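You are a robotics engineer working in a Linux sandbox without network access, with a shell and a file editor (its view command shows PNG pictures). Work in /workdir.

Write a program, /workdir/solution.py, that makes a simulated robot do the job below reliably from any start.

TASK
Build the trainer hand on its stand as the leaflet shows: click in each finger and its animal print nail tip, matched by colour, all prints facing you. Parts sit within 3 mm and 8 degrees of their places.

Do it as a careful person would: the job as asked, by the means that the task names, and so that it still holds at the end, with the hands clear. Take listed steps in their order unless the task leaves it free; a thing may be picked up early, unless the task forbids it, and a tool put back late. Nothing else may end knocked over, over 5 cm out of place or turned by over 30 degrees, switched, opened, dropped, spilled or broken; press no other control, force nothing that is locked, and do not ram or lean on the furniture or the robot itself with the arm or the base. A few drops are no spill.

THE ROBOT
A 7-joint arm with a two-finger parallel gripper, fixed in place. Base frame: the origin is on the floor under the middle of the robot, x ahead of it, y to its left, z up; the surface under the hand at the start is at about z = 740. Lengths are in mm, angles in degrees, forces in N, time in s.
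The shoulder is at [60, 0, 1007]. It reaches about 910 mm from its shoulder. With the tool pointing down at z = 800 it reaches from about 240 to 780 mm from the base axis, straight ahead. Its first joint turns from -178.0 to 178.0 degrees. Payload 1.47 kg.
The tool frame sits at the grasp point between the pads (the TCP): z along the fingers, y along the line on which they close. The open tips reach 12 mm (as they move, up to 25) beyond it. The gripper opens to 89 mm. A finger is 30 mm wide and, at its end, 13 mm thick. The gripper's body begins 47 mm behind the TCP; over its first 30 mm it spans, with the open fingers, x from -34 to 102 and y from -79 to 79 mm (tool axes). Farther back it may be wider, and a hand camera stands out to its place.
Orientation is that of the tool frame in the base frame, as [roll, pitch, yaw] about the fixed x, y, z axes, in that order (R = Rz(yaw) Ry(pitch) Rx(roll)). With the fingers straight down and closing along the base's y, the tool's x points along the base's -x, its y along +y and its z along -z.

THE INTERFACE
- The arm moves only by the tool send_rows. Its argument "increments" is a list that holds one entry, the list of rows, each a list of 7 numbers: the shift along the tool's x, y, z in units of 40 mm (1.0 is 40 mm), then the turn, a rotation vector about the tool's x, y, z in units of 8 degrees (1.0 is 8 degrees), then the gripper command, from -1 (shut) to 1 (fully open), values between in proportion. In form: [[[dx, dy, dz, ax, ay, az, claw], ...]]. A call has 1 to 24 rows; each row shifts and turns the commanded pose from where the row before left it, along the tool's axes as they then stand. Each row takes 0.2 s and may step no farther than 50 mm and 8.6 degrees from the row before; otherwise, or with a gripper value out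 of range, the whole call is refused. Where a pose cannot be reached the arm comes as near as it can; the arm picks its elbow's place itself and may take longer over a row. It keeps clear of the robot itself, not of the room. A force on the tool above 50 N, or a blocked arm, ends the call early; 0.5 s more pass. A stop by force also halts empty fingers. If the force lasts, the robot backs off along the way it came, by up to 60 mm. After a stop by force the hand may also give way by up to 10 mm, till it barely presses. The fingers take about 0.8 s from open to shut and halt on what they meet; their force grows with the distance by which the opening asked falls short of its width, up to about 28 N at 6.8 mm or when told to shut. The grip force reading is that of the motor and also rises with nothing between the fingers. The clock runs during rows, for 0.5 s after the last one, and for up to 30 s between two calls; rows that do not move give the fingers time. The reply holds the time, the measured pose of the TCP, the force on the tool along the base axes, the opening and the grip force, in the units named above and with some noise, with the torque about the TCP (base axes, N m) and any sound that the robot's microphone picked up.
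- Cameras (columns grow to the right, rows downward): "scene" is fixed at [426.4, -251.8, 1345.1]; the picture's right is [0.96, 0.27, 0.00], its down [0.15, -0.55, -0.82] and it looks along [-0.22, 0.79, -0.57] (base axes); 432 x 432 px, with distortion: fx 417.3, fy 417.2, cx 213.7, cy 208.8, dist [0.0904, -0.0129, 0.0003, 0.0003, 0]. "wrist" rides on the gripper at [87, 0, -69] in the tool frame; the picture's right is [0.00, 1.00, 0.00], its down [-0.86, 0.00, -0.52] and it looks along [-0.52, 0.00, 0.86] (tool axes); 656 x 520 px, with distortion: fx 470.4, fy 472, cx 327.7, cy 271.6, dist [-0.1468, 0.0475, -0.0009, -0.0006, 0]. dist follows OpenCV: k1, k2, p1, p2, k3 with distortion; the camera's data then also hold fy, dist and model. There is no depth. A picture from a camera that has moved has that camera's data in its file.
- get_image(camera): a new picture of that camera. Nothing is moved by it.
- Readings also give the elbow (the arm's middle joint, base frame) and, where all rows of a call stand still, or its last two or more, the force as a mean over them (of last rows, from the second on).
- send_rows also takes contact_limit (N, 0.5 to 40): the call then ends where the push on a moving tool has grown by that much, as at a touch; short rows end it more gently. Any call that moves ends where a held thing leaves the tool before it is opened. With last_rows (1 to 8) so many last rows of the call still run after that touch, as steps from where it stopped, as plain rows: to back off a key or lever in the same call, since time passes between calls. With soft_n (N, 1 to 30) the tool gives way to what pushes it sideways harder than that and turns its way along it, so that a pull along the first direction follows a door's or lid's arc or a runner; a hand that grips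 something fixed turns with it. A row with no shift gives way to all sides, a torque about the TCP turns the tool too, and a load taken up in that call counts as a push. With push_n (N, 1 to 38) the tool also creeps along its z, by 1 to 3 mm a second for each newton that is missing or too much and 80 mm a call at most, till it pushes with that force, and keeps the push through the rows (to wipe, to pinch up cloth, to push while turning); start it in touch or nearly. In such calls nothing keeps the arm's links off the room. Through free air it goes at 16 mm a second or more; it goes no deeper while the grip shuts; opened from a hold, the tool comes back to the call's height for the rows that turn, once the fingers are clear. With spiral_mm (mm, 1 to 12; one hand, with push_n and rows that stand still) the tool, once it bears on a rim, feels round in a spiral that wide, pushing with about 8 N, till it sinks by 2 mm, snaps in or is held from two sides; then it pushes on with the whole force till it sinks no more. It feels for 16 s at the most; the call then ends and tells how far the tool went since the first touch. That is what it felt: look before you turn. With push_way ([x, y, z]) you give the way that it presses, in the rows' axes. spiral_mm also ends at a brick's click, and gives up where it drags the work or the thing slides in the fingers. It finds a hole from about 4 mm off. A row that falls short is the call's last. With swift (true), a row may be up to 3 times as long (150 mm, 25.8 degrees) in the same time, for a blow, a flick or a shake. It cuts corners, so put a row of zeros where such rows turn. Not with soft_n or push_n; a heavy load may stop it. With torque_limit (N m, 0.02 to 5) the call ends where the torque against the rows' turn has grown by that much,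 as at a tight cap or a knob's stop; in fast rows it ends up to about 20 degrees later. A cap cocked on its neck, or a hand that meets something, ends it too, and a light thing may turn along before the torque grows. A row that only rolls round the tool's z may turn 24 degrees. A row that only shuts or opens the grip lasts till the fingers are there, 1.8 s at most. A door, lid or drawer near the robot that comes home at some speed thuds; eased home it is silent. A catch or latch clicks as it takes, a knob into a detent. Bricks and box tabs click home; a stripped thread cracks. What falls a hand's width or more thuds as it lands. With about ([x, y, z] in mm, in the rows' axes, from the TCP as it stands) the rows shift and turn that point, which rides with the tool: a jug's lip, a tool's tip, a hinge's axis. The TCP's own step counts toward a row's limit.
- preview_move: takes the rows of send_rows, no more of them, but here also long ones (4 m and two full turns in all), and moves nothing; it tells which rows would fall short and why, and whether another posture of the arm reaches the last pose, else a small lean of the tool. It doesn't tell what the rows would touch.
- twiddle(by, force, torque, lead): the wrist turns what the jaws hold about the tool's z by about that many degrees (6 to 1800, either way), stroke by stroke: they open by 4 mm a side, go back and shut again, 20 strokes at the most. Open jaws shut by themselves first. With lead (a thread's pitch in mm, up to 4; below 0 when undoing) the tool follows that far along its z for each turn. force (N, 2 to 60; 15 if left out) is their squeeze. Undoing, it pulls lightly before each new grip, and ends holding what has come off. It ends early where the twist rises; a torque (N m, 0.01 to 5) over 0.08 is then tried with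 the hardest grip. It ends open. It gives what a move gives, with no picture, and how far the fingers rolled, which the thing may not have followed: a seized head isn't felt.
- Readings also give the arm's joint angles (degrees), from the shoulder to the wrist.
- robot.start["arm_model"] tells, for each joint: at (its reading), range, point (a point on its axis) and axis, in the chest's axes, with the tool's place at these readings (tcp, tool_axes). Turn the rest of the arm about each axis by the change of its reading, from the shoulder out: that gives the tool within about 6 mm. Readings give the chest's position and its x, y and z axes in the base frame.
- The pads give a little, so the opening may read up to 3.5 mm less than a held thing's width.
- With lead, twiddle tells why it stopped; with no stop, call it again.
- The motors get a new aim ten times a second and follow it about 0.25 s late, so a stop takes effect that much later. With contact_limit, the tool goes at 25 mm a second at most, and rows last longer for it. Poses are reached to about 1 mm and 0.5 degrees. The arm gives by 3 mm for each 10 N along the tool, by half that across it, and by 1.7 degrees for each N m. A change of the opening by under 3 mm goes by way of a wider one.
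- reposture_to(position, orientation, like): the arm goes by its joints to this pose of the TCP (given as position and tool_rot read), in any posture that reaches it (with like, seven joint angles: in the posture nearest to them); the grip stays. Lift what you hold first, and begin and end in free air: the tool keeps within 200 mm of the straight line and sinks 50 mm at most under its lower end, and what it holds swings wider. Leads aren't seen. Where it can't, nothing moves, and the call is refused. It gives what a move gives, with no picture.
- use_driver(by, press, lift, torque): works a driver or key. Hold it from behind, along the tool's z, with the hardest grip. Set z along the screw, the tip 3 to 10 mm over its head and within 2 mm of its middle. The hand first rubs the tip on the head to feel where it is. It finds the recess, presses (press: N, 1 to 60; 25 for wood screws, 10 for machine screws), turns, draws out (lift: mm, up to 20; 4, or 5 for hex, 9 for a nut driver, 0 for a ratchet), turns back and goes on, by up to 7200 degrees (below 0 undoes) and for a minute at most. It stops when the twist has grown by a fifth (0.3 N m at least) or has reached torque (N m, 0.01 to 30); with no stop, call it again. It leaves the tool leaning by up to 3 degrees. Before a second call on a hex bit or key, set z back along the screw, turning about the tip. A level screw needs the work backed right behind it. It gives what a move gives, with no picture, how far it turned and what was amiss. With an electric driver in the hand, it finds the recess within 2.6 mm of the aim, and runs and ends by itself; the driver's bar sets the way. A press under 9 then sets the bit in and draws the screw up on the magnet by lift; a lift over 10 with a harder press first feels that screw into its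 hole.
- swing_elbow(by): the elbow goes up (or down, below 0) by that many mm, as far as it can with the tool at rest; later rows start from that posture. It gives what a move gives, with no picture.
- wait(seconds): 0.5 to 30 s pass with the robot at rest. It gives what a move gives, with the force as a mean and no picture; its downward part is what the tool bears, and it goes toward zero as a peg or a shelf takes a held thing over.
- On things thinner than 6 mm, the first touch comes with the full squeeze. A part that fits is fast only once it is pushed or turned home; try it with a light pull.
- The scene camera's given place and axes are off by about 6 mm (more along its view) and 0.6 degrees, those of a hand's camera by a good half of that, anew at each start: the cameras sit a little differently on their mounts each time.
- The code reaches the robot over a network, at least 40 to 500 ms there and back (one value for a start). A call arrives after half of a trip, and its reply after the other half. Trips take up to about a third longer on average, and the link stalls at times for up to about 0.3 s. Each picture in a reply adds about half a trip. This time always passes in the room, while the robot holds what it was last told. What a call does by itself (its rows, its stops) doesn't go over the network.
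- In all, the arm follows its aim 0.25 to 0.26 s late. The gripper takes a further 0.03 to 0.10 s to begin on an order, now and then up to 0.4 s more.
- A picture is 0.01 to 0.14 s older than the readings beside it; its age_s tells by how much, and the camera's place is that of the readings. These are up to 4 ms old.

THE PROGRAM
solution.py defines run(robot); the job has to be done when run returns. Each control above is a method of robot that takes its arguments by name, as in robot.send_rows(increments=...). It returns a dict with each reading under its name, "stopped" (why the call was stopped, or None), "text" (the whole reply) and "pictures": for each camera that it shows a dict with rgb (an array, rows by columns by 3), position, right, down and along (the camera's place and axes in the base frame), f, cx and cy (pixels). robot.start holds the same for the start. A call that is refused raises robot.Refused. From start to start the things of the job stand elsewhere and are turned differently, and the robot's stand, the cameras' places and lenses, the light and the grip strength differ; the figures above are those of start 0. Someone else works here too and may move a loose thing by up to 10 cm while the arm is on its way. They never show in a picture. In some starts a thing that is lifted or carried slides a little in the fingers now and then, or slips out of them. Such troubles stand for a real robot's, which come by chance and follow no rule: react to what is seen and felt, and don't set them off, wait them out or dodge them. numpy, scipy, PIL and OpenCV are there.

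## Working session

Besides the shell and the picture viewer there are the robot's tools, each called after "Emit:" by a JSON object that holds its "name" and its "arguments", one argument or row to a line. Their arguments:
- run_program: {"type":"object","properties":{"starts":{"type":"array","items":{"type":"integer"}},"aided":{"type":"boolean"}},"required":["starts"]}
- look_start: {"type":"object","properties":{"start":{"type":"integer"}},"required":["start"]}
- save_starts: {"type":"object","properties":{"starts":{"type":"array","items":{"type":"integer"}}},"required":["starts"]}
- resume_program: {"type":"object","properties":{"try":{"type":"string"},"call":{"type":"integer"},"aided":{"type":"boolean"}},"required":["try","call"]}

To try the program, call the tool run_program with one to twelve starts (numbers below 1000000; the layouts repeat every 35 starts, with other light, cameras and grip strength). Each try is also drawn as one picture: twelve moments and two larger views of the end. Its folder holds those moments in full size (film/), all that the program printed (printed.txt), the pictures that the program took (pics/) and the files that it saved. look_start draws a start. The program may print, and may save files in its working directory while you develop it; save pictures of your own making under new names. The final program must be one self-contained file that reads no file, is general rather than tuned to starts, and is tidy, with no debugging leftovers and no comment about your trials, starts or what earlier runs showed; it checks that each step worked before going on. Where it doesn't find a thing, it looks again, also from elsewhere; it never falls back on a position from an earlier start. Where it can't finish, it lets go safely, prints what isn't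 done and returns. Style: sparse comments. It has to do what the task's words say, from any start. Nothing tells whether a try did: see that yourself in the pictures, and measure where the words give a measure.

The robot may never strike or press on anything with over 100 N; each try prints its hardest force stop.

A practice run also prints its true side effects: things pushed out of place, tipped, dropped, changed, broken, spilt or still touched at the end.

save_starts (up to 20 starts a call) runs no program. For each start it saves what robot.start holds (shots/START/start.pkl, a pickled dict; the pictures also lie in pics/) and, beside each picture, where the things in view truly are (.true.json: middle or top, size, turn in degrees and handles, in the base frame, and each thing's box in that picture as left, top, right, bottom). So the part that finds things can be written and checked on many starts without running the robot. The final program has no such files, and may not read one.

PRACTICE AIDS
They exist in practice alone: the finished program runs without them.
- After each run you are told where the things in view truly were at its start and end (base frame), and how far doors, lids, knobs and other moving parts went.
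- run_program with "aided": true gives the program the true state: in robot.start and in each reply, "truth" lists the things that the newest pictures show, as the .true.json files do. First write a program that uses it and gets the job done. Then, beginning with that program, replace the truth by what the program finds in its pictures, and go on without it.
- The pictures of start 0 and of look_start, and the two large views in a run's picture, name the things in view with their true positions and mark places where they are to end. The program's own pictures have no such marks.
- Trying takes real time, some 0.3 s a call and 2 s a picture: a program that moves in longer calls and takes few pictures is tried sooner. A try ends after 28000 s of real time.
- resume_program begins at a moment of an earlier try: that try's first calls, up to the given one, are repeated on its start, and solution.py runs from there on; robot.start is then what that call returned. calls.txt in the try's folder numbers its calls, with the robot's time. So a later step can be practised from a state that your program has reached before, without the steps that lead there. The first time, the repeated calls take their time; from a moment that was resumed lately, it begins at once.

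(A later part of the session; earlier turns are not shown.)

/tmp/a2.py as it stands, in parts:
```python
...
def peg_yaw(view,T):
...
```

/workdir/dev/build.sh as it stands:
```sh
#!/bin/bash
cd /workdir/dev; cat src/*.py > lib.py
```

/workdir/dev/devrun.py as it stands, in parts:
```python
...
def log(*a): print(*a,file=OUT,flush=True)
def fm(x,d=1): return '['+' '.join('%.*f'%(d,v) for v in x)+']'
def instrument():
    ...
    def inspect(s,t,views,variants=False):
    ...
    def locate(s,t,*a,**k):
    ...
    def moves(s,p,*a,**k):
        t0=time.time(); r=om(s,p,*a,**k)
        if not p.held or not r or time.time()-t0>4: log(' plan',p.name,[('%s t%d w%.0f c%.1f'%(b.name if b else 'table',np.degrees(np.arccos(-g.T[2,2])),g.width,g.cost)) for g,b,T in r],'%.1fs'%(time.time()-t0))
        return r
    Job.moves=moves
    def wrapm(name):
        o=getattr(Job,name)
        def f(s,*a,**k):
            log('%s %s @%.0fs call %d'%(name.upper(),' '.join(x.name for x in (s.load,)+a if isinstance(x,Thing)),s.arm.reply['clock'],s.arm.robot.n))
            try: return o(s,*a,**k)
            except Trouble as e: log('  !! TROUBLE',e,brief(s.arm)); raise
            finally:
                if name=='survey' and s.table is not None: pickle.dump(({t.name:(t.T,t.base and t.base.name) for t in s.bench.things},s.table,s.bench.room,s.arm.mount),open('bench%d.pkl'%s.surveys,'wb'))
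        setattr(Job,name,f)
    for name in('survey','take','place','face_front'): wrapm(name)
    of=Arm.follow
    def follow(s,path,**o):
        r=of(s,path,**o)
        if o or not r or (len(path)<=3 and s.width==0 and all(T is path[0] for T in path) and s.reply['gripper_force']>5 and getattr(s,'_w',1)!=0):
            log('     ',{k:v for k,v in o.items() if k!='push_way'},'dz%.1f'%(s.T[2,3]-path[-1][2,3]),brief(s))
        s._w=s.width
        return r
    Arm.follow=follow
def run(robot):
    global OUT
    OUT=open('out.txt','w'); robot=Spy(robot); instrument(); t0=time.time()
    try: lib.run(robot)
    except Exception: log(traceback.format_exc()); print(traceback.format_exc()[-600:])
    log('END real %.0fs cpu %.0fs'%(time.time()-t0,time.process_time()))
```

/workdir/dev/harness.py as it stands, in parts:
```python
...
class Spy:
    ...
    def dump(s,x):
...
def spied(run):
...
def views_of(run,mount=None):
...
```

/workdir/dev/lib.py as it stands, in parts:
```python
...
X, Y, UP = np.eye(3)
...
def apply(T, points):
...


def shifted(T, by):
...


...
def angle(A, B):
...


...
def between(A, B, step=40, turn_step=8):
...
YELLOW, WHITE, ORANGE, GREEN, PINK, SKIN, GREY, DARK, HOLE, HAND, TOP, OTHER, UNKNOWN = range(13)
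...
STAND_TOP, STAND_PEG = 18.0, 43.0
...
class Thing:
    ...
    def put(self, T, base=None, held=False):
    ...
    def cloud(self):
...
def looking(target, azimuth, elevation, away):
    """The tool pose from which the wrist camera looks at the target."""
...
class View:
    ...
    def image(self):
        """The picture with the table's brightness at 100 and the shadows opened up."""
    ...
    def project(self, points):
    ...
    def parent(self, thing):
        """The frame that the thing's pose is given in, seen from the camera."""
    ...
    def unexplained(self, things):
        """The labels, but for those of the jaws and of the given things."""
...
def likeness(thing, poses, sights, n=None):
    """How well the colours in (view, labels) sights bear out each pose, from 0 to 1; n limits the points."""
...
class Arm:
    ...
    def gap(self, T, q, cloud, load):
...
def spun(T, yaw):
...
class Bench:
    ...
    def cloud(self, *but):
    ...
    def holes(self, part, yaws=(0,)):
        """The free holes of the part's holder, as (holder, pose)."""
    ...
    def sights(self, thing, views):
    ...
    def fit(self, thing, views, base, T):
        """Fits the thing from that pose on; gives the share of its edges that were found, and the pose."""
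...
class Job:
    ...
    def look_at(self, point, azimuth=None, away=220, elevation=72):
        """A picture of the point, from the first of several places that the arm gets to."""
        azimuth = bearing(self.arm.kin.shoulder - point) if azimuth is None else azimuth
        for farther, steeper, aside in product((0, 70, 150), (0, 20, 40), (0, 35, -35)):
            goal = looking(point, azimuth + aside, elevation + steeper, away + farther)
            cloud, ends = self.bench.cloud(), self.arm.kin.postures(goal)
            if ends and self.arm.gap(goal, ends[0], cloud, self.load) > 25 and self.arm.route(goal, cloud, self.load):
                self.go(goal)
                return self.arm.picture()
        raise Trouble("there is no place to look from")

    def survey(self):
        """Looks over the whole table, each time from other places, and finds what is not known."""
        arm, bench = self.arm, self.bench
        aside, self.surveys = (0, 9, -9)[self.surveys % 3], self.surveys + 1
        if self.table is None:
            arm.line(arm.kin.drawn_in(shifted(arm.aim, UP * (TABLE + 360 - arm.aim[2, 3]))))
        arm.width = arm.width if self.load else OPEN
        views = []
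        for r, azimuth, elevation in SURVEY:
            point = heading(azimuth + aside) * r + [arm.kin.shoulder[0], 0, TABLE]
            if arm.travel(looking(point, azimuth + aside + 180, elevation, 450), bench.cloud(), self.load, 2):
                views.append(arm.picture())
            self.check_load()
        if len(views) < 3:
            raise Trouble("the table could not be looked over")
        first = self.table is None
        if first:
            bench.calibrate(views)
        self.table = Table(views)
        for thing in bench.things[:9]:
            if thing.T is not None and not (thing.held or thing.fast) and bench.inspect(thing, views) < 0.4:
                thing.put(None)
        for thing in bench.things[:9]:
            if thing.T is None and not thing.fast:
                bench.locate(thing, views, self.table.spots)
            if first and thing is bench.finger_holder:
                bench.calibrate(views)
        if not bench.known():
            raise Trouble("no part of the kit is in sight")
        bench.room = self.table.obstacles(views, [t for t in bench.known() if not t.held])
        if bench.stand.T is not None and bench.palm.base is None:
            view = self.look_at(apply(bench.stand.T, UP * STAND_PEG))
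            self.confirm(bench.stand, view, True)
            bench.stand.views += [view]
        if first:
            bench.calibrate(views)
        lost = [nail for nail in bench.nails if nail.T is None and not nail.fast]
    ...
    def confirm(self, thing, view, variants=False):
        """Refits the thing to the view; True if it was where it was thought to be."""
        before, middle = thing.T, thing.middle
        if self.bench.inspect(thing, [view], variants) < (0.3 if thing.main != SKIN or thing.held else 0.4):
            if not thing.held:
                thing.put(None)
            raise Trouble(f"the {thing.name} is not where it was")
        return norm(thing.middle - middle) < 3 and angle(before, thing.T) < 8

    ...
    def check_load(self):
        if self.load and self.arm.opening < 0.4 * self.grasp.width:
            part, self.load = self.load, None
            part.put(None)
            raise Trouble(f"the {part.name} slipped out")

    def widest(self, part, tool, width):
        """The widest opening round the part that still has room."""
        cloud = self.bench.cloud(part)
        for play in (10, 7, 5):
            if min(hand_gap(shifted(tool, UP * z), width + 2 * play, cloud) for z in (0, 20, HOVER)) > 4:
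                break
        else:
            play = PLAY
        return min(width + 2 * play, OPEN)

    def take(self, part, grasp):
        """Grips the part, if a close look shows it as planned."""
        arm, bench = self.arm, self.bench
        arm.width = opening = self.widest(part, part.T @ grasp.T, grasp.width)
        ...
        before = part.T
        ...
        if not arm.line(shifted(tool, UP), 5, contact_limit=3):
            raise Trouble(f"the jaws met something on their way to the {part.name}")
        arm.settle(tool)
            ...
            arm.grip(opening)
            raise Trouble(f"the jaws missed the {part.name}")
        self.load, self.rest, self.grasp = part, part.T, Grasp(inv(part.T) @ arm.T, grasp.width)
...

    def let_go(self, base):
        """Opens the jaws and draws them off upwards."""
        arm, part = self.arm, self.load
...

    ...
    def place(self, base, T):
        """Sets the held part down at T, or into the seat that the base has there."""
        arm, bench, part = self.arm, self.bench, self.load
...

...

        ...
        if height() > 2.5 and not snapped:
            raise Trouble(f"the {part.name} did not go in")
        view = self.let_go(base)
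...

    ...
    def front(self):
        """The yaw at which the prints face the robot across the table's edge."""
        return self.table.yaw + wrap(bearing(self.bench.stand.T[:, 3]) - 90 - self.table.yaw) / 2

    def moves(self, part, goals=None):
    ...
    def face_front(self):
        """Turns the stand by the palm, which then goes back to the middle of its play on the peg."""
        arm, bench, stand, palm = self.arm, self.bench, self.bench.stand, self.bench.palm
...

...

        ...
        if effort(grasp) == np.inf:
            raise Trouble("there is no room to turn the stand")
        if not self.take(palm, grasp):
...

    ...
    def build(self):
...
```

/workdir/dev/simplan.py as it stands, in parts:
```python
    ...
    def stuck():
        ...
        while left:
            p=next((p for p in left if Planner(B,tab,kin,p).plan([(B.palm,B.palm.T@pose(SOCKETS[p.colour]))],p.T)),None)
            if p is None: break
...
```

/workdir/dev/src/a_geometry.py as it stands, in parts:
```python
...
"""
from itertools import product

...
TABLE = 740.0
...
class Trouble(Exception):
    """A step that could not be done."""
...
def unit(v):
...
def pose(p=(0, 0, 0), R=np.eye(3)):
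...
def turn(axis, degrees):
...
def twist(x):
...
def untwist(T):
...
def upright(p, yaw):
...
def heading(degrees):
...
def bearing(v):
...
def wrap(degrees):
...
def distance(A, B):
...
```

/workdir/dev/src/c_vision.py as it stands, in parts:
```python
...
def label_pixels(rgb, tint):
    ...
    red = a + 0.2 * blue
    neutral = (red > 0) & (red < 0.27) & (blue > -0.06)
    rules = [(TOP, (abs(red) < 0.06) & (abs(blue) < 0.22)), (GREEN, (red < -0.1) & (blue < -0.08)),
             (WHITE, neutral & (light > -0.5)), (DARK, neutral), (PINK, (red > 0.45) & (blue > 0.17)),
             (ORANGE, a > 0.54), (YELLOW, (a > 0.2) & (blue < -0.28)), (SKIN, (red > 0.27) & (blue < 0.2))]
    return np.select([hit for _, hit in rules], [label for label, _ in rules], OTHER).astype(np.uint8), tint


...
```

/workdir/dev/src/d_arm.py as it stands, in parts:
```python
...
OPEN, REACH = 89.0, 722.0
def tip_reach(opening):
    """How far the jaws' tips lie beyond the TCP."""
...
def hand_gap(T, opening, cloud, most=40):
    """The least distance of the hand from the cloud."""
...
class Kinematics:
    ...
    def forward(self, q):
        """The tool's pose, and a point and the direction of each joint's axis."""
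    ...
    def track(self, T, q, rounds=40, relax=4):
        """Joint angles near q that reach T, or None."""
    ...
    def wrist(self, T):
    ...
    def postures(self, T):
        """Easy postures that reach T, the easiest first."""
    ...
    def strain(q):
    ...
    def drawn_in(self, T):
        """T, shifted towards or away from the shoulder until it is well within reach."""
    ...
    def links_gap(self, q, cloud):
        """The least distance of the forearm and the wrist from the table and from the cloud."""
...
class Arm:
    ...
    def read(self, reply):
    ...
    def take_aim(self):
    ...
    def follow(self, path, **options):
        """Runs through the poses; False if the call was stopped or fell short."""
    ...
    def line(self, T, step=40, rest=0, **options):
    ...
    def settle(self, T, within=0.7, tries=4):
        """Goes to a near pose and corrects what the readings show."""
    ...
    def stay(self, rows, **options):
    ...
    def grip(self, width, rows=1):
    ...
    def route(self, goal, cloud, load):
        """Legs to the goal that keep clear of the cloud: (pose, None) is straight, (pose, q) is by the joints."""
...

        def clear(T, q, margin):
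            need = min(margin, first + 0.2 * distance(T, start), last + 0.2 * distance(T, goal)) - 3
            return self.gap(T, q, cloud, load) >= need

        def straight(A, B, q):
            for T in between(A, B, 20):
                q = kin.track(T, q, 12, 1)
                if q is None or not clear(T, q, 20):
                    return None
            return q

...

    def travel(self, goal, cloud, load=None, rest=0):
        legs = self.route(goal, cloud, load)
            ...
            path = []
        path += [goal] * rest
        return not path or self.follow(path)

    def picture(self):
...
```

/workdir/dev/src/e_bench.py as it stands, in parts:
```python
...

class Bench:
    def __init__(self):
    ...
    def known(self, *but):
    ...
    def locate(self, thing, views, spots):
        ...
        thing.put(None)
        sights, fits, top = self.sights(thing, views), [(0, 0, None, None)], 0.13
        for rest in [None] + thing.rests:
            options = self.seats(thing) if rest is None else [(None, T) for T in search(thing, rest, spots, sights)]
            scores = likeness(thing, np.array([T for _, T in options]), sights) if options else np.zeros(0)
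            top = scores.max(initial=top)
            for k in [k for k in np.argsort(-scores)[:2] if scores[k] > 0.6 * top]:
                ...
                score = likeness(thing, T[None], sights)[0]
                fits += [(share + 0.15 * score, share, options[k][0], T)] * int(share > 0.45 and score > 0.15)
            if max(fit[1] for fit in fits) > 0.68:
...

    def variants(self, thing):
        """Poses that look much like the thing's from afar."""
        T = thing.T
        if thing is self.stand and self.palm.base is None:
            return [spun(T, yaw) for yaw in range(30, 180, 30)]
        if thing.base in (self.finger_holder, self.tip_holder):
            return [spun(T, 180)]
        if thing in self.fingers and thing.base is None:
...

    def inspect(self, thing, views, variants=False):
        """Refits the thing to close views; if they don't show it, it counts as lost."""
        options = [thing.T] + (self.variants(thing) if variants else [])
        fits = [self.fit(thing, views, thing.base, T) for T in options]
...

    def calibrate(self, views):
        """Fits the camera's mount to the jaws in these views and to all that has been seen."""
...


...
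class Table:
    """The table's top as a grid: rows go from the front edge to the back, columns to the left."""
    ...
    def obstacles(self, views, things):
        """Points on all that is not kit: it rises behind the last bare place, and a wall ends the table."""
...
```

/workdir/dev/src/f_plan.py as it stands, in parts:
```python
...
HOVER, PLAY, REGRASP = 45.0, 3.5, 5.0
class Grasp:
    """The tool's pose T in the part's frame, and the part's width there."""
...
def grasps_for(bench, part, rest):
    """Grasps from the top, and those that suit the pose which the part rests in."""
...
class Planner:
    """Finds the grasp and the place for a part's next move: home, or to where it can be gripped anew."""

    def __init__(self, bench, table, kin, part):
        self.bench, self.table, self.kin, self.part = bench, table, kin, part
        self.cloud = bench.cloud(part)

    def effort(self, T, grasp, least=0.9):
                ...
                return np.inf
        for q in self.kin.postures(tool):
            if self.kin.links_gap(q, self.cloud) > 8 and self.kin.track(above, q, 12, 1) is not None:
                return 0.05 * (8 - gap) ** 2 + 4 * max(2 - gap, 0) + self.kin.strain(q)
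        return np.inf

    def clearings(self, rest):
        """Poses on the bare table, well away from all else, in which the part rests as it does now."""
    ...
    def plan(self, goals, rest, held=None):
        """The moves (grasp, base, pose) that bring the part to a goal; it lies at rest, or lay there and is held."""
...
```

```bash
cd /workdir/dev; cat >> harness.py <<'E'
class Done(BaseException): pass
class Replay:
    class Refused(Exception): pass
    def __init__(s,run,upto=10**9): s.L=spied(run); s.start=s.L[0][2]; s.n=0; s.upto=upto
    def __getattr__(s,n):
        def call(**kw):
            s.n+=1
            if s.n>=min(len(s.L),s.upto+1): raise Done()
            assert s.L[s.n][0]==n,(s.n,n,s.L[s.n][0]); return s.L[s.n][2]
        return call
def state_of(J):
    return dict(things={t.name:(t.local,t.base and t.base.name,t.held,t.fast) for t in J.bench.things},table=J.table,room=J.bench.room,mount=J.arm.mount.copy(),tint=J.arm.tint,
        load=J.load and J.load.name,grasp=J.grasp,rest=J.rest,aim=J.arm.aim,width=J.arm.width,reply={k:v for k,v in J.arm.reply.items() if k not in('pictures','text','truth')},surveys=J.surveys)
def restore(J,S):
    by={t.name:t for t in J.bench.things}
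    for n,(T,b,h,f) in S['things'].items(): t=by[n]; t.local,t.base,t.held,t.fast=T,by.get(b),h,f
    J.table,J.bench.room,J.arm.tint,J.load,J.grasp,J.rest,J.surveys=S['table'],S['room'],S['tint'],by.get(S['load']),S['grasp'],S['rest'],S['surveys']
    J.arm.mount[:]=S['mount']; J.arm.read(S['reply']); J.arm.aim,J.arm.width=S['aim'],S['width']; return J
E
cat > /tmp/b1.py <<'E'
from harness import *
R=Replay('015_start14',85); J=Job(R)
try: J.build()
except Done: pass
pickle.dump(state_of(J),open('/tmp/s14.pkl','wb'))
E
/tmp/py /tmp/b1.py; cat > /tmp/b2.py <<'E'
from harness import *
R=Replay('015_start14',85); J=restore(Job(R),pickle.load(open('/tmp/s14.pkl','rb'))); A=J.arm; B=J.bench; kin=A.kin
p=B.fingers[4]; g=J.moves(p)[0][0]; goal=shifted(p.T@g.T,UP*45); cloud=B.cloud()
E=kin.postures(goal); print('q',np.degrees(A.q),[np.degrees(e) for e in E],A.aim[:3,3],goal[:3,3],goal[:3,2],A.aim[:3,2],angle(A.aim,goal),norm(kin.wrist(goal)),norm(kin.wrist(A.aim)))
print(A.gap(A.aim,A.q,cloud,None),A.gap(goal,E[0],cloud,None),A.route(goal,cloud,None))
start=A.aim; low=min(start[2,3],goal[2,3])
for lift in (0, 30, 60, 100, 150, 200, 260, 320):
    a,b=[kin.drawn_in(shifted(T, UP * (low + lift - T[2, 3]))) if low + lift > T[2, 3] + 1 else T for T in (start, goal)]
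    q=kin.track(a,A.q); ab=kin.track(b,E[0]); 
    print(lift,b[:3,3]-goal[:3,3],[round(A.gap(T,kin.track(T,E[0]),cloud,None)) for T in between(b,goal,20)],'J',[round(A.gap(kin.forward(s)[0],s,cloud,None)) for s in np.linspace(q,ab,12)])
E
/tmp/py /tmp/b2.py
```

```text
Setback: the arm did not get there
q [ 54.5   4.7   5.7 102.9   0.2  73.4 -69.4] [array([ 97.69,  33.62, -25.03, 111.52, -65.55,  36.04, 124.06])] [ 307.   432.2 1047.7] [318.57 541.29 814.49] [ 0.76  0.12 -0.64] [-0.02 -0.01 -1.  ] 126.68384832278883 516.55239091042 578.6763936067729
40.0 8.570092580276764 None
0 [0. 0. 0.] [9] J [40, 40, 26, 16, 14, 29, 28, 12, 6, 11, 0, 9]
30 [ 0.  0. 30.] [9, 9] J [40, 40, 31, 18, 17, 28, 33, 27, 16, 16, 2, 9]
60 [ 0.  0. 60.] [9, 9, 9] J [40, 40, 35, 22, 19, 26, 40, 36, 25, 15, 18, 10]
100 [  0.   0. 100.] [19, 10, 9, 9, 9] J [40, 40, 40, 29, 21, 29, 40, 40, 40, 29, 26, 32]
150 [  0.   0. 150.] [40, 39, 27, 16, 10, 9, 9, 9] J [40, 40, 40, 40, 32, 33, 40, 40, 40, 40, 40, 40]
200 [  0.   0. 200.] [40, 40, 40, 39, 32, 19, 10, 9, 9, 9] J [40, 40, 40, 40, 40, 40, 40, 40, 40, 40, 40, 40]
260 [  0.   0. 260.] [40, 40, 40, 40, 40, 40, 39, 32, 19, 10, 9, 9, 9] J [40, 40, 40, 40, 40, 40, 40, 40, 40, 40, 40, 40]
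320 [  0.   0. 320.] [40, 40, 40, 40, 40, 40, 40, 40, 40, 39, 32, 19, 10, 9, 9, 9] J [40, 40, 40, 40, 40, 40, 40, 40, 40, 40, 40, 40]
```

```bash
cd /workdir/dev; cat > /tmp/z1.py <<'E'
from harness import *
ims=[]
for run in('015_start8','015_start0','015_start14'):
    P,tab,room,mount=pickle.load(open(f'/workdir/runs/{run}/bench1.pkl','rb'))
    V,_=views_of(run,mount); v=V[6]
    B=Bench()
    for t in B.things[:9]: t.put(P[t.name][0])
    for n in B.nails:
        S=B.sights(n,[v]); O=B.holes(n); sc=likeness(n,np.array([T for _,T in O]),S); k=sc.argmax()
        r=[round(float(B.fit(n,[v],O[k][0],spun(O[k][1],y))[0]),2) for y in(180,0)]; print(run,n.name,sc,r,likeness(n,n.T[None],S)); n.put(None)
    c=v.project(apply(B.tip_holder.T,UP*30)).astype(int); sl=np.s_[max(c[1]-60,0):c[1]+60,c[0]-190:c[0]+190]
    pal=np.array([[255,255,0],[255,255,255],[255,128,0],[0,160,0],[255,0,200],[220,160,130],[128,128,128],[40,40,40],[0,0,0],[0,0,0],[120,170,130],[0,0,255],[0,0,0]],np.uint8)
    ims.append(np.hstack([np.clip(v.rgb[sl]*1.5,0,255).astype(np.uint8)[::-1,::-1],pal[v.labels[sl]][::-1,::-1]]))
cv2.imwrite('/tmp/m.jpg',cv2.resize(np.vstack(ims)[...,::-1],None,fx=2,fy=2))
E
/tmp/py /tmp/z1.py
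```

```text
015_start8 leopard nail tip [0.   0.   0.   0.42 0.  ] [0.4, 0.7] [0.43]
015_start8 zebra nail tip [0.1 0.  0.  0.  0. ] [0.27, 0.37] [0.11]
015_start8 tiger nail tip [0.   0.   0.   0.   0.43] [0.5, 0.73] [0.5]
015_start8 snake nail tip [0.   0.   0.51 0.   0.  ] [0.47, 0.8] [0.52]
015_start8 cheetah nail tip [0.   0.51 0.   0.   0.  ] [0.43, 0.81] [0.55]
015_start0 leopard nail tip [0.   0.   0.   0.48 0.  ] [0.47, 0.87] [0.45]
015_start0 zebra nail tip [0.14 0.   0.   0.   0.  ] [0.4, 0.43] [0.19]
015_start0 tiger nail tip [0.  0.  0.  0.  0.5] [0.4, 0.63] [0.51]
015_start0 snake nail tip [0.   0.   0.57 0.   0.  ] [0.33, 0.87] [0.59]
015_start0 cheetah nail tip [0.   0.55 0.   0.   0.  ] [0.43, 0.77] [0.58]
015_start14 leopard nail tip [0.   0.   0.   0.36 0.  ] [0.47, 0.77] [0.38]
015_start14 zebra nail tip [0. 0. 0. 0. 0.] [0.13, 0.3] [0.]
015_start14 tiger nail tip [0.  0.  0.  0.  0.4] [0.37, 0.8] [0.47]
015_start14 snake nail tip [0.   0.   0.49 0.   0.  ] [0.33, 0.77] [0.48]
015_start14 cheetah nail tip [0.   0.53 0.   0.   0.  ] [0.47, 0.83] [0.56]
```

View /tmp/m.jpg

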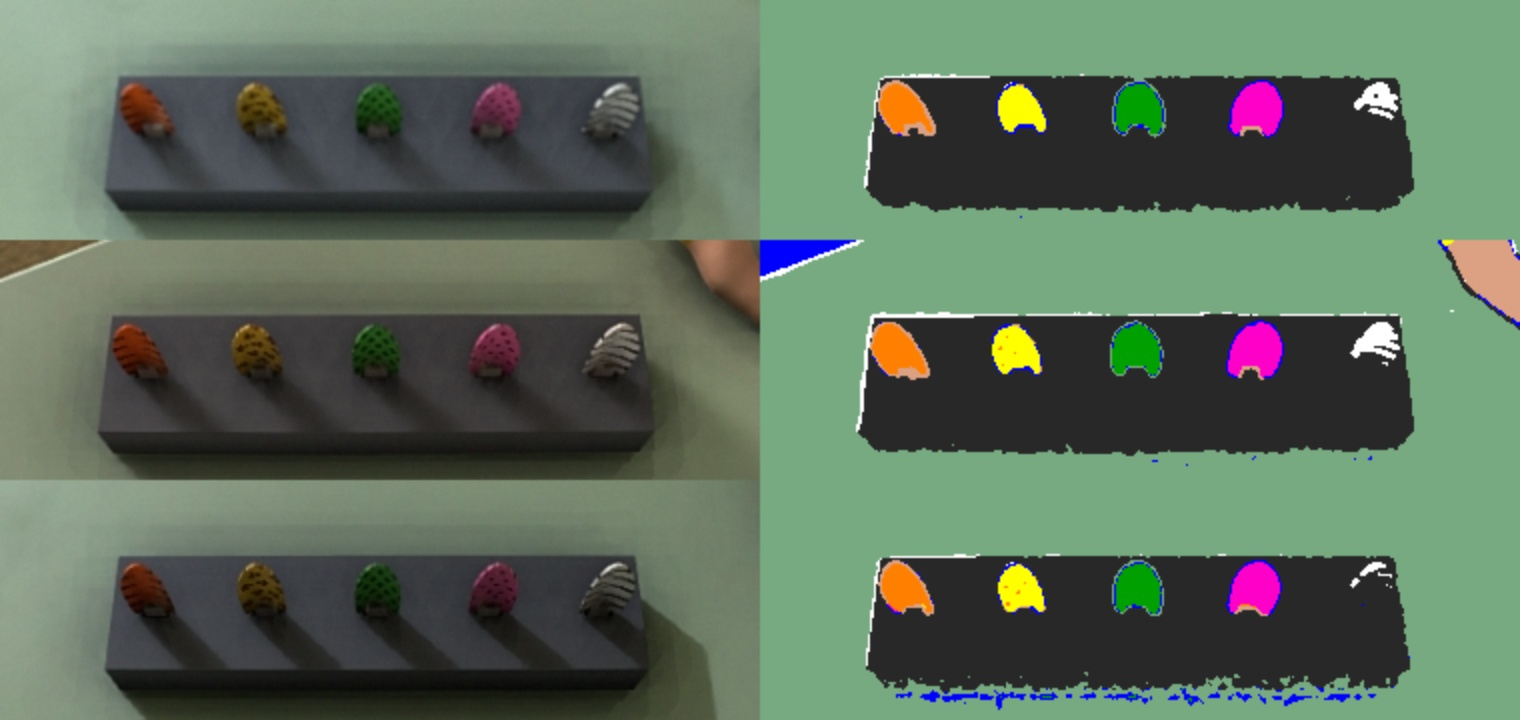

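```bash
cd /workdir/dev; python3 - <<'E'
import re
p='src/c_vision.py'; s=open(p).read()
s=s.replace('''    neutral = (red > 0) & (red < 0.27) & (blue > -0.06)
''','''    neutral = (red > 0) & (red < 0.27) & (blue > -0.06)
    raw = np.log(cv2.GaussianBlur(rgb.mean(2, dtype=np.float32), (0, 0), 0.5) + 10)
    closed, opened = (cv2.morphologyEx(raw, way, np.ones((5, 5))) for way in (cv2.MORPH_CLOSE, cv2.MORPH_OPEN))
    striped = cv2.medianBlur(closed - opened, 3) > 0.25
''').replace("(WHITE, neutral & (light > -0.5))","(WHITE, neutral & ((light > -0.5) | striped))")
open(p,'w').write(s)
E
./build.sh; /tmp/py /tmp/z1.py | grep zebra
```

```text
015_start8 zebra nail tip [0.22 0.   0.   0.   0.  ] [0.37, 0.43] [0.22]
015_start0 zebra nail tip [0.37 0.   0.   0.   0.  ] [0.6, 0.67] [0.41]
015_start14 zebra nail tip [0.28 0.   0.   0.   0.  ] [0.4, 0.67] [0.24]
```

View /tmp/m.jpg

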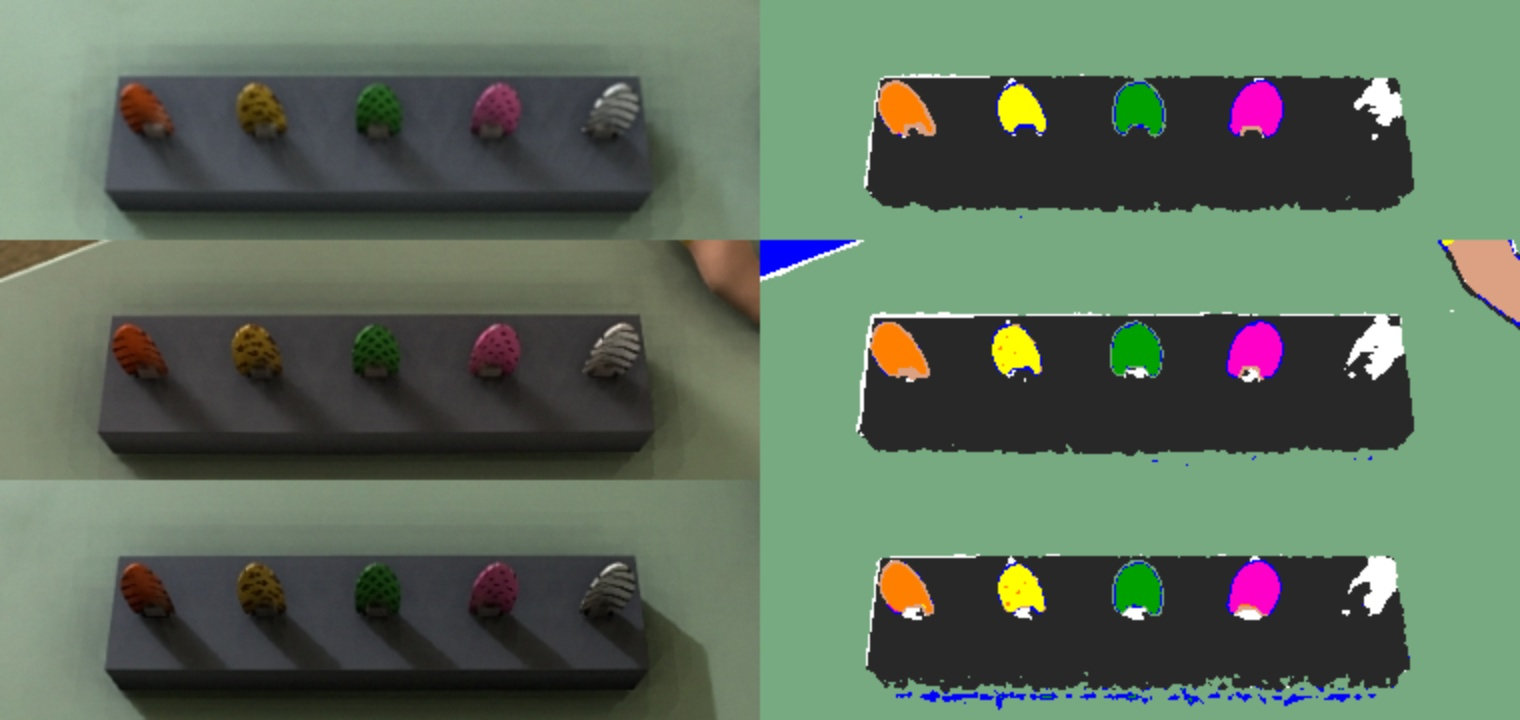

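```bash
cd /workdir/dev; cat > src/g_job.py <<'E'
# ---------------------------------------------------------------- the job

SURVEY = [(610, 80, 100), (610, 55, 100), (610, 30, 100), (470, 40, 90), (470, 70, 90)]
PEG_PLAY = 6.0
TRIES = 10


class Job:
    def __init__(self, robot):
        self.arm, self.bench, self.table = Arm(robot), Bench(), None
        self.load = self.grasp = self.rest = None
        self.surveys, self.stale = 0, True
        self.part, self.tool = self.bench.palm, None
        self.setbacks, self.failed, self.parked = Counter(), [], 0
        self.fingers = [self.bench.fingers[c] for c in (YELLOW, WHITE, PINK, GREEN, ORANGE)]
        self.nails = [self.bench.nails[c] for c in (YELLOW, PINK, WHITE, GREEN, ORANGE)]

    # ------------------------------------------------------------ looking

    def go(self, goal):
        done = self.arm.travel(goal, self.bench.cloud(), self.load)
        self.check_load()
        if not done:
            raise Trouble("the arm did not get there")

    def look_at(self, point, azimuth=None, away=220, elevation=80):
        """A picture of the point, from the first of several places that the arm gets to."""
        azimuth = bearing(self.arm.kin.shoulder - point) if azimuth is None else azimuth
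        for farther, steeper, aside in product((0, 70, 150), (0, 15, 30), (0, 35, -35)):
            goal = looking(point, azimuth + aside, elevation + steeper, away + farther)
            cloud, ends = self.bench.cloud(), self.arm.kin.postures(goal)
            if ends and self.arm.gap(goal, ends[0], cloud, self.load) > 25 and self.arm.route(goal, cloud, self.load):
                self.go(goal)
                return self.arm.picture()
        raise Trouble("there is no place to look from")

    def survey(self):
        """Looks over the whole table, each time from other places, and finds what is not known."""
        arm, bench = self.arm, self.bench
        aside, self.surveys = (0, 9, -9)[self.surveys % 3], self.surveys + 1
        first = self.table is None
        if first or not self.load:
            arm.line(arm.kin.drawn_in(shifted(arm.aim, UP * max(TABLE + 360 - arm.aim[2, 3], 0) * first)))
            arm.width = OPEN
        views = []
        for r, azimuth, elevation in SURVEY:
            point = heading(azimuth + aside) * r + [arm.kin.shoulder[0], 0, TABLE]
            if arm.travel(looking(point, azimuth + aside + 180, elevation, 450), bench.cloud(), self.load):
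                views.append(arm.picture())
            self.check_load()
        if len(views) < 3:
            raise Trouble("the table could not be looked over")
        if first:
            bench.calibrate(views)
        self.table = Table(views)
        large = [thing for thing in bench.things if thing not in bench.nails]
        for thing in large:
            if thing.T is not None and not (thing.held or thing.fast) and bench.inspect(thing, views) < 0.4:
                bench.lose(thing)
        for thing in large:
            if thing.T is None and not thing.fast:
                bench.locate(thing, views, self.table.spots)
            if first and thing is bench.finger_holder:
                bench.calibrate(views)
        if not bench.known():
            raise Trouble("no part of the kit is in sight")
        bench.room = self.table.obstacles(views, [t for t in bench.known() if not t.held])
        self.look_at_stand()
        if first:
            bench.calibrate(views)
        self.find_nails(views)
        self.stale = False

    def look_at_stand(self):
        bench, stand, palm = self.bench, self.bench.stand, self.bench.palm
        if palm.base is stand:
            T = palm.T
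            stand.T = upright(stand.T[:3, 3], bearing(T[:, 0]))
            palm.T = T
        elif stand.T is not None:
            view = self.look_at(apply(stand.T, UP * STAND_PEG))
            self.confirm(stand, view)
            stand.T = upright(stand.T[:3, 3], peg_yaw(view, stand.T))
            stand.views += [view]

    def find_nails(self, views):
        bench, holder = self.bench, self.bench.tip_holder
        lost = [nail for nail in bench.things if nail in bench.nails and nail.T is None and not nail.fast]
        if lost and holder.T is not None:
            view = self.look_at(apply(holder.T, UP * 35), bearing(-holder.T[:, 1]), 260, 55)
            self.confirm(holder, view)
            lost = [nail for nail in lost if not bench.locate(nail, [view], self.table.spots[:0])]
        for nail in lost:
            bench.locate(nail, views, self.table.spots)

    def confirm(self, thing, view, variants=False):
        """Refits the thing to the view; True if it was where it was thought to be."""
        before, middle = thing.T, thing.middle
        if self.bench.inspect(thing, [view], variants) < 0.27 and not (thing.held and thing in self.nails):
            self.doubt(thing, f"the {thing.name} is not where it was")
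        return norm(thing.middle - middle) < 3 and angle(before, thing.T) < 8

    def doubt(self, thing, why):
        """Gives the thing's place up, to be looked for anew."""
        self.bench.lose(thing)
        self.stale = True
        raise Trouble(why)

    def glance(self):
        """A picture from where the arm is, which also tells whether anything in it was moved."""
        view = self.arm.picture()
        for thing in self.bench.gone(view):
            self.doubt(thing, f"the {thing.name} was moved")
        return view

    # ------------------------------------------------------------ handling

    def check_load(self):
        if self.load and self.arm.opening < 0.4 * self.grasp.width:
            part, self.load, self.tool = self.load, None, None
            part.put(None)
            self.doubt(part, f"the {part.name} slipped out")

    def widest(self, part, tool, width):
        """The widest opening round the part that still has room."""
        cloud = self.bench.cloud(part)
        for play in (10, 7, 5):
            if min(hand_gap(shifted(tool, UP * z), width + 2 * play, cloud) for z in (0, 20, HOVER)) > 4:
                break
        else:
            play = PLAY
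        return min(width + 2 * play, OPEN)

    def take(self, part, grasp):
        """Grips the part, if a close look shows it as planned."""
        arm, self.tool = self.arm, part.T @ grasp.T
        arm.width = opening = self.widest(part, self.tool, grasp.width)
        self.go(shifted(self.tool, UP * HOVER))
        before, planned, self.tool = part.T, self.tool, None
        if not self.confirm(part, self.glance(), True):
            return False
        self.tool = tool = part.T @ grasp.T
        if not part.standing:
            tool[:3, :3] = turn(UP, bearing(part.T[:, 2]) - bearing(before[:, 2])) @ planned[:3, :3]
            tool[2, 3] = planned[2, 3]
        arm.settle(shifted(tool, UP * 30))
        if not arm.line(shifted(tool, UP), 5, contact_limit=3):
            self.doubt(part, f"the jaws met something on their way to the {part.name}")
        arm.settle(tool)
        arm.grip(0, 2)
        if not 0.7 * grasp.width - 1 < arm.opening < grasp.width + 4:
            arm.grip(opening)
            self.doubt(part, f"the jaws missed the {part.name}")
        centred = pose(Y * -(inv(arm.T) @ tool)[1, 3]) @ inv(arm.T) @ part.T
        self.load, self.rest, self.grasp = part, part.T, Grasp(inv(centred), grasp.width)
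        part.put(centred, held=True)
        return True

    def let_go(self, base):
        """Opens the jaws and draws them off upwards."""
        arm, part = self.arm, self.load
        part.put(arm.T @ part.T, base)
        self.load = self.tool = None
        arm.grip(self.widest(part, arm.T, self.grasp.width))
        arm.line(shifted(arm.aim, UP * HOVER), 10, 2)
        return arm.picture()

    def pick(self, part, grasp):
        """Lifts the part; one that sits in its own seat and resists a light pull is left there."""
        arm, home = self.arm, self.bench.home(part)[0]
        seated = part.base is home
        if not self.take(part, grasp):
            return
        start = arm.aim
        if seated and not arm.line(shifted(start, UP * 6), 2, contact_limit=1.6):
            arm.line(start, 2, 1)
            self.let_go(home)
            part.fast = True
            return
        arm.line(shifted(start, UP * HOVER), 10)
        self.check_load()

    def press(self, force, rows=4, **options):
        self.arm.stay(rows, push_n=force, push_way=(-self.arm.aim[2, :3]).tolist(), **options)

    def place(self, base, T):
        """Sets the held part down at T, or into the seat that the base has there."""
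        arm, bench, part = self.arm, self.bench, self.load
        depth = 0 if base is None else STAND_PEG - STAND_TOP if part is bench.palm else -part.mesh.V[:, 2].min()
        clicks = base is bench.home(part)[0] and part is not bench.palm
        seat = inv(base.T) @ T if base else T

        def tool(height):
            return shifted(base.T @ seat if base else seat, UP * height) @ inv(part.T)

        def height():
            return arm.T[2, 3] - tool(0)[2, 3]

        self.tool = tool(0)
        self.go(tool(depth + 20))
        view, self.tool = self.glance(), None
        steady = self.confirm(part, view, True)
        self.grasp.T = inv(part.T)
        if not ((base is None or self.confirm(base, view)) and steady):
            return
        self.tool, arm.heard = tool(0), ""
        free = arm.line(tool(depth + 4), 5, contact_limit=3)
        if free:
            arm.settle(tool(depth + 3), 0.5)
            free = arm.line(tool(-2), 3, contact_limit=3) and "snap" not in arm.heard
            free = free and arm.line(tool(-6), 2, contact_limit=3) and "snap" not in arm.heard
        self.check_load()
        if base and (free or height() > depth + 4):
            self.doubt(base, f"the {base.name} was not met where it was seen")
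        if base and height() > 2.5 and "snap" not in arm.heard:
            self.press(8, 8, spiral_mm=3) if height() > depth - 2.5 else self.press(8)
            arm.pressed = True
        if clicks and "snap" not in arm.heard and height() < depth - 2.5:
            self.press(14)
        if arm.force[2] > 2.5:
            self.press(1)
        self.check_load()
        snapped = "snap" in arm.heard
        if height() > (2.5 if base else 10) and not snapped:
            self.stale |= part is bench.palm
            raise Trouble(f"the {part.name} did not go in")
        view = self.let_go(base)
        if base:
            part.T = base.T @ seat
        part.fast = snapped and clicks
        self.confirm(part, view)

    def back_off(self):
        """Draws the tool up and out of whatever it is in."""
        arm = self.arm
        arm.take_aim()
        if arm.gap(arm.aim, arm.q, self.bench.cloud(), self.load) < 15 or arm.T[2, 3] < TABLE + 300:
            arm.line(shifted(arm.aim, UP * 30), 10)
            arm.line(arm.kin.drawn_in(shifted(arm.aim, UP * 20)), 20)

    # ------------------------------------------------------------ the steps

    def front(self):
        """The yaw at which the prints face the robot across the table's edge."""
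        return self.table.yaw + wrap(bearing(self.bench.stand.T[:, 3]) - 90 - self.table.yaw) / 2

    def in_place(self, part):
        return part.fast or (part is self.bench.palm and part.base is self.bench.stand)

    def planner(self, part):
        return Planner(self.bench, self.table, self.arm.kin, part, self.failed)

    def moves(self, part, goals=None):
        """The moves that bring the part home, or to its holder while its home is not ready."""
        bench = self.bench
        base, seat = bench.home(part)
        if part.T is None or (part is bench.palm and base.T is None):
            return []
        if part is bench.palm and abs(wrap(bearing(base.T[:, 0]) - self.front())) > 90:
            base.T = spun(base.T, 180)
        ready = part is bench.palm or (self.in_place(base) and base.T is not None)
        goals = goals or ([(base, base.T @ seat)] if ready else bench.holes(part, (0, 180)))
        return self.planner(part).plan(goals, *((self.rest, self.grasp) if part.held else (part.T,)))

    def step(self, parts):
        """Does the next thing towards fitting one of the parts; False if there is no way for any."""
        for part in parts:
            moves = self.moves(part)
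            if moves:
                self.part, (grasp, base, T) = part, moves[0]
                self.place(base, T) if part.held else self.pick(part, grasp)
                return True
        return False

    def shut_in(self):
        """The fingers that could not be fetched any more once the palm is on its stand."""
        bench = self.bench
        left = [finger for finger in self.fingers if finger.T is not None and not finger.fast]
        before = [(thing, thing.T, thing.base) for thing in [bench.palm] + left]
        bench.palm.put(upright(apply(bench.stand.T, UP * STAND_TOP), self.front()), bench.stand)
        for _ in range(len(left)):
            finger = next((finger for finger in left if self.moves(finger)), None)
            if finger is None:
                break
            finger.put(bench.palm.T @ bench.home(finger)[1], bench.palm)
            left.remove(finger)
        for thing, T, base in before:
            thing.put(T, base)
        return left

    def face_front(self):
        """Turns the stand by the palm, which then goes back to the middle of its play on the peg."""
        arm, bench, stand, palm = self.arm, self.bench, self.bench.stand, self.bench.palm
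        self.part, planner = stand, self.planner(palm)
        by = wrap(self.front() - bearing(stand.T[:, 0]))

        def effort(grasp):
            outward = (spun(palm.T, by / 2) @ grasp.T)[:2, 0] @ unit(palm.T[:2, 3])
            return grasp.cost - 5 * outward + max(planner.effort(spun(palm.T, k * by), grasp) for k in (0, 0.5, 1))

        grasp = min(grasps_for(bench, palm, palm.T), key=effort)
        if effort(grasp) == np.inf:
            raise Trouble("there is no room to turn the stand")
        if not self.take(palm, grasp):
            return
        axis, start, over = pose(stand.T[:3, 3]), arm.aim, by + np.sign(by) * PEG_PLAY
        ahead = wrap(bearing(self.rest[:, 0]) - bearing(stand.T[:, 0]))
        for yaws in (np.linspace(0, over - ahead, int(abs(over) / 5) + 2), np.linspace(over, by, 4) - ahead):
            if not arm.follow([spun(axis, yaw) @ inv(axis) @ start for yaw in np.r_[yaws, yaws[-1]]]):
                break
        stand.T = spun(stand.T, bearing((arm.T @ palm.T)[:, 0]) - bearing(stand.T[:, 0]))
        self.confirm(palm, self.let_go(stand))

    def check_hand(self):
        """Looks at the hand from the front: each fitted part has to show in its place."""
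        bench, palm = self.bench, self.bench.palm
        self.part = palm
        self.arm.width = OPEN
        view = self.look_at(apply(palm.T, [-10, 0, 130]), bearing(-palm.T[:, 1]), 300, 45)
        self.confirm(palm, view)
        for part in self.fingers + self.nails:
            if part.fast and bench.inspect(part, [view]) < 0.27:
                part.fast, self.part = False, part
                self.doubt(part, f"the {part.name} does not show in its place")

    def advance(self):
        """Does the next thing that is to be done; False when nothing is left that can be done."""
        bench, palm = self.bench, self.bench.palm
        todo = [[part for part in parts if not self.in_place(part) and self.setbacks[part] < TRIES
                 and (part is palm or self.in_place(bench.home(part)[0]))] for parts in ([palm], self.fingers, self.nails)]
        parts = next((parts for parts in todo if parts), [])
        if self.stale:
            self.survey()
        elif self.load:
            if self.setbacks[self.load] >= TRIES or not self.step([self.load]):
                self.put_down()
        elif parts == [palm] and bench.stand.T is not None and self.parked < TRIES and self.step(self.shut_in()):
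            self.parked += 1
        elif self.in_place(palm) and self.askew() and self.setbacks[bench.stand] < 3:
            self.face_front()
        elif not parts:
            if self.in_place(palm):
                self.check_hand()
            return False
        elif not self.step(parts):
            self.setbacks.update(parts * 2)
            self.stale = True
        return True

    def askew(self):
        built = any(finger.fast for finger in self.fingers)
        return abs(wrap(self.front() - bearing(self.bench.stand.T[:, 0]))) > (30 if built else 12)

    def put_down(self):
        """Puts the held part into its holder or on a free place."""
        self.part = part = self.load
        self.setbacks[part] += 1
        moves = self.moves(part, self.bench.holes(part, (0, 180)) + self.planner(part).clearings(self.rest))
        if moves and self.setbacks[part] < 2 * TRIES:
            return self.place(*moves[0][1:])
        self.arm.line(shifted(self.arm.aim, UP * (TABLE - self.arm.aim[2, 3])), 10, contact_limit=3)
        self.let_go(None)
        self.doubt(part, f"the {part.name} was put down where the arm was")

    def build(self):
        for _ in range(30 * TRIES):
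            try:
                if not self.advance():
                    break
            except Trouble as trouble:
                print("Setback:", trouble)
                self.setbacks[self.part] += 1
                self.failed += [self.tool] * (self.tool is not None)
                self.tool = None
                self.back_off()
            if self.setbacks[self.part] > 3 * TRIES:
                break
        self.back_off()
        left = [part.name for part in [self.bench.palm] + self.fingers + self.nails if not self.in_place(part)]
        print("Not fitted: " + ", ".join(left) if left else "The hand is built.")


def run(robot):
    Job(robot).build()
E
python3 - <<'E'
def sub(p,*pairs):
    p='/workdir/dev/src/'+p; s=open(p).read()
    for a,b in pairs:
        assert s.count(a)==1,(p,a,s.count(a)); s=s.replace(a,b)
    open(p,'w').write(s)
open('/workdir/dev/sub.py','w').write('''def sub(p,*pairs):
    p='/workdir/dev/src/'+p; s=open(p).read()
    for a,b in pairs:
        assert s.count(a)==1,(p,a,s.count(a)); s=s.replace(a,b)
    open(p,'w').write(s)
''')
sub('a_geometry.py',("from itertools import product","from collections import Counter\nfrom itertools import product"))
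sub('g_job.py',("            arm.pressed = True\n",""))
sub('d_arm.py',('''        def clear(T, q, margin):
            need = min(margin, first + 0.2 * distance(T, start), last + 0.2 * distance(T, goal)) - 3
            return self.gap(T, q, cloud, load) >= need

        def straight(A, B, q):
            for T in between(A, B, 20):
                q = kin.track(T, q, 12, 1)
                if q is None or not clear(T, q, 20):
''','''        def clear(T, q, margin):
            need = min(margin, first + 0.2 * distance(T, start), last + 0.2 * distance(T, goal)) - 3
            return self.gap(T, q, cloud, load) >= need

        def straight(A, B, q):
            margin = 20 if angle(A, B) > 1 or abs(A[2, 3] - B[2, 3]) < 0.9 * distance(A, B) else 7
            for T in between(A, B, 20):
                q = kin.track(T, q, 12, 1)
                if q is None or not clear(T, q, margin):
'''),("def travel(self, goal, cloud, load=None, rest=0):","def travel(self, goal, cloud, load):"),
("""        path += [goal] * rest
        return not path or self.follow(path)""","""        return self.follow(path + [goal] * 2)"""))
sub('f_plan.py',('''    def __init__(self, bench, table, kin, part):
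        self.bench, self.table, self.kin, self.part = bench, table, kin, part
''','''    def __init__(self, bench, table, kin, part, failed):
        self.bench, self.table, self.kin, self.part, self.failed = bench, table, kin, part, failed
'''),('''        for q in self.kin.postures(tool):
            if self.kin.links_gap(q, self.cloud) > 8 and self.kin.track(above, q, 12, 1) is not None:
                return 0.05 * (8 - gap) ** 2 + 4 * max(2 - gap, 0) + self.kin.strain(q)
''','''        if min(hand_gap(shifted(tool, UP * height), grasp.width, near, 5) for height in (70, 100, 130)) < min(gap, 4):
            return np.inf
        failures = sum(distance(tool, T) < 20 and angle(tool, T) < 14 for T in self.failed)
        for q in self.kin.postures(tool):
            if self.kin.links_gap(q, self.cloud) > 8 and self.kin.track(above, q, 12, 1) is not None:
                return 0.05 * (8 - gap) ** 2 + 4 * max(2 - gap, 0) + self.kin.strain(q) + 2 * failures ** 2
'''))
sub('e_bench.py',('''        sights, fits, top = self.sights(thing, views), [(0, 0, None, None)], 0.13
        for rest in [None] + thing.rests:
''','''        sights, fits, top = self.sights(thing, views), [(0, 0, None, None)], 0
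        for rest in [None] + thing.rests:
            lenient = 0.55 if rest is None and thing in self.nails else 1
'''),("top = scores.max(initial=top)","top = scores.max(initial=max(top, 0.13 * lenient))"),
("int(share > 0.45 and score > 0.15)","int(share > 0.45 * lenient and score > 0.15 * lenient)"),
('''        if thing is self.stand and self.palm.base is None:
            return [spun(T, yaw) for yaw in range(30, 180, 30)]
        if thing.base in (self.finger_holder, self.tip_holder):
''','''        if thing.base is self.finger_holder:
'''),
('''    def variants(self, thing):
        """Poses that look much like the thing's from afar."""
        T = thing.T
''','''    def variants(self, thing, views):
        """Poses that look much like the thing's from afar, or that it may have slid to in the jaws."""
        T = thing.T
        if thing.held:
            pivot = pose(UP * (tip_reach(views[0].opening) - 6))
            slid = np.array([pivot @ twist(np.array([x, 0, z, 0, tilt, 0])) @ inv(pivot) @ T
                             for x, z, tilt in product(range(-6, 7, 3), range(-3, 13, 3), range(-40, 41, 5))])
            scores = likeness(thing, np.array([T, *slid]), self.sights(thing, views))
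            return [slid[scores[1:].argmax()]] * int(scores[0] < 0.6 * scores.max())
'''),
("self.variants(thing) if variants","self.variants(thing, views) if variants"),
('''        """Refits the thing to close views; if they don't show it, it counts as lost."""
''','''        """Refits the thing to the views; gives the share of its edges that they show."""
        if thing.standing and not thing.held:
            thing.T = upright(thing.T[:3, 3], bearing(thing.T[:, 0]))
'''),
('''    def calibrate(self, views):''','''    def gone(self, view):
        """The things in whose place the view shows mostly bare table."""
        labels = view.unexplained([])
        for thing in self.known(*self.nails):
            found = view.read(labels, apply(view.parent(thing), thing.cloud))
            if not thing.held and (found == TOP).sum() > 0.6 * max((found != UNKNOWN).sum(), 0.5 * len(found)):
                yield thing

    def lose(self, thing):
        """Forgets where the thing is, with all that is fast to it or sits on it."""
        while thing.fast:
            thing = thing.base
        for rider in self.things:
            if rider.base is thing and not rider.fast:
                self.lose(rider)
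        if not thing.held:
            thing.put(None)

    def calibrate(self, views):'''),
('''class Bench:''','''def peg_yaw(view, stand):
    """The direction in which the bright top of the stand's peg is longest."""
    xy = np.mgrid[-15:15.1:0.5, -15:15.1:0.5].reshape(2, -1).T
    uv = view.project(np.c_[xy, np.full(len(xy), STAND_PEG - 2)] + stand[:3, 3])
    u, v = np.clip(uv + 0.5, 0, view.size - 1).astype(int).T
    light = view.image[v, u].sum(1)
    dark, bright = np.percentile(light, [40, 90])
    weights = np.clip((light - dark) / (bright - dark + 1) * 4 - 1, 1e-6, 1)
    return bearing(np.linalg.eigh(np.cov(xy.T, aweights=weights))[1][:, 1])


class Bench:'''))
E
./build.sh
python3 - <<'E'
p='/workdir/dev/devrun.py'; s=open(p).read()
s=s.replace("""            try: return o(s,*a,**k)
""","""            if s.table is not None: pickle.dump(state_of(s),open('state%d.pkl'%s.arm.robot.n,'wb'))
            try: return o(s,*a,**k)
""").replace("'place','face_front')","'place','face_front','check_hand','put_down')")
s=s.replace("""        if not p.held or not r or time.time()-t0>4: log(""","""        if getattr(s,'dry',0): return r
        if not p.held or not r or time.time()-t0>4: log(""")
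s=s.replace("""    def wrapm(name):""","""    osh=Job.shut_in
    def shut_in(s):
        s.dry=1; t0=time.time(); r=osh(s); s.dry=0; log(' shut_in',[p.name for p in r],'%.0fs'%(time.time()-t0)); return r
    Job.shut_in=shut_in
    def wrapm(name):""")
s=s.replace("""    try: lib.run(robot)
""","""    J=Job(robot)
    try: J.build()
""").replace("""    log('END real""","""    B=J.bench
    for t in B.fingers+B.nails:
        if t.fast and t.T is not None: log('  rel',t.name,fm(untwist(inv(B.home(t)[1])@t.local)))
    log('END real""")
open(p,'w').write(s)
p='/workdir/dev/harness.py'; s=open(p).read()
s=s.replace("table=J.table,room=J.bench.room,","table=J.table,room=J.bench.room.astype(np.float32),")
open(p,'w').write(s)
E
sed -i 's/Planner(B,tab,kin,p)/Planner(B,tab,kin,p,[])/g' simplan.py /tmp/d3.py; df -h /workdir | tail -1
cat > /tmp/b1.py <<'E'
import os; os.chdir('/tmp')
from harness import *
import devrun
R=Replay('015_start14',40)
class Rb:
    start=R.start; Refused=R.Refused
    def __getattr__(s,n): return getattr(R,n)
try: devrun.run(Rb())
except Done: pass
print(open('/tmp/out.txt').read())
E
/tmp/py /tmp/b1.py 2>&1 | cut -c1-200 | tail -32
```

```text
/dev/vda        252G  2.1G   80G   3% /
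  File "/workdir/dev/lib.py", line 1503, in step
    self.place(base, T) if part.held else self.pick(part, grasp)
                                          ~~~~~~~~~^^^^^^^^^^^^^
  File "/workdir/dev/lib.py", line 1405, in pick
    if not self.take(part, grasp):
           ~~~~~~~~~^^^^^^^^^^^^^
  File "/workdir/dev/devrun.py", line 40, in f
    try: return o(s,*a,**k)
                ~^^^^^^^^^^
  File "/workdir/dev/lib.py", line 1371, in take
    self.go(shifted(self.tool, UP * HOVER))
    ~~~~~~~^^^^^^^^^^^^^^^^^^^^^^^^^^^^^^^^
  File "/workdir/dev/lib.py", line 1254, in go
    done = self.arm.travel(goal, self.bench.cloud(), self.load)
  File "/workdir/dev/lib.py", line 858, in travel
    if (path and not self.follow(path)) or not self.swing(T, q):
                     ~~~~~~~~~~~^^^^^^
  File "/workdir/dev/devrun.py", line 48, in follow
    r=of(s,path,**o)
  File "/workdir/dev/lib.py", line 757, in follow
    reply = self.read(self.robot.send_rows(increments=[rows], **options))
                      ~~~~~~~~~~~~~~~~~~~~^^^^^^^^^^^^^^^^^^^^^^^^^^^^^^
  File "/workdir/dev/harness.py", line 34, in call
    s.n+=1; r=getattr(s._r,n)(**kw); s.dump((n,kw,r)); return r
              ~~~~~~~~~~~~~~~^^^^^^
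  File "/workdir/dev/harness.py", line 75, in call
    assert s.L[s.n][0]==n,(s.n,n,s.L[s.n][0]); return s.L[s.n][2]
           ^^^^^^^^^^^^^^
AssertionError: (17, 'send_rows', 'reposture_to')

END real 28s cpu 29s
```

```bash
cat /workdir/solution.py
```

```text
import sys
sys.path.insert(0,'/workdir/dev')
from devrun import run
```

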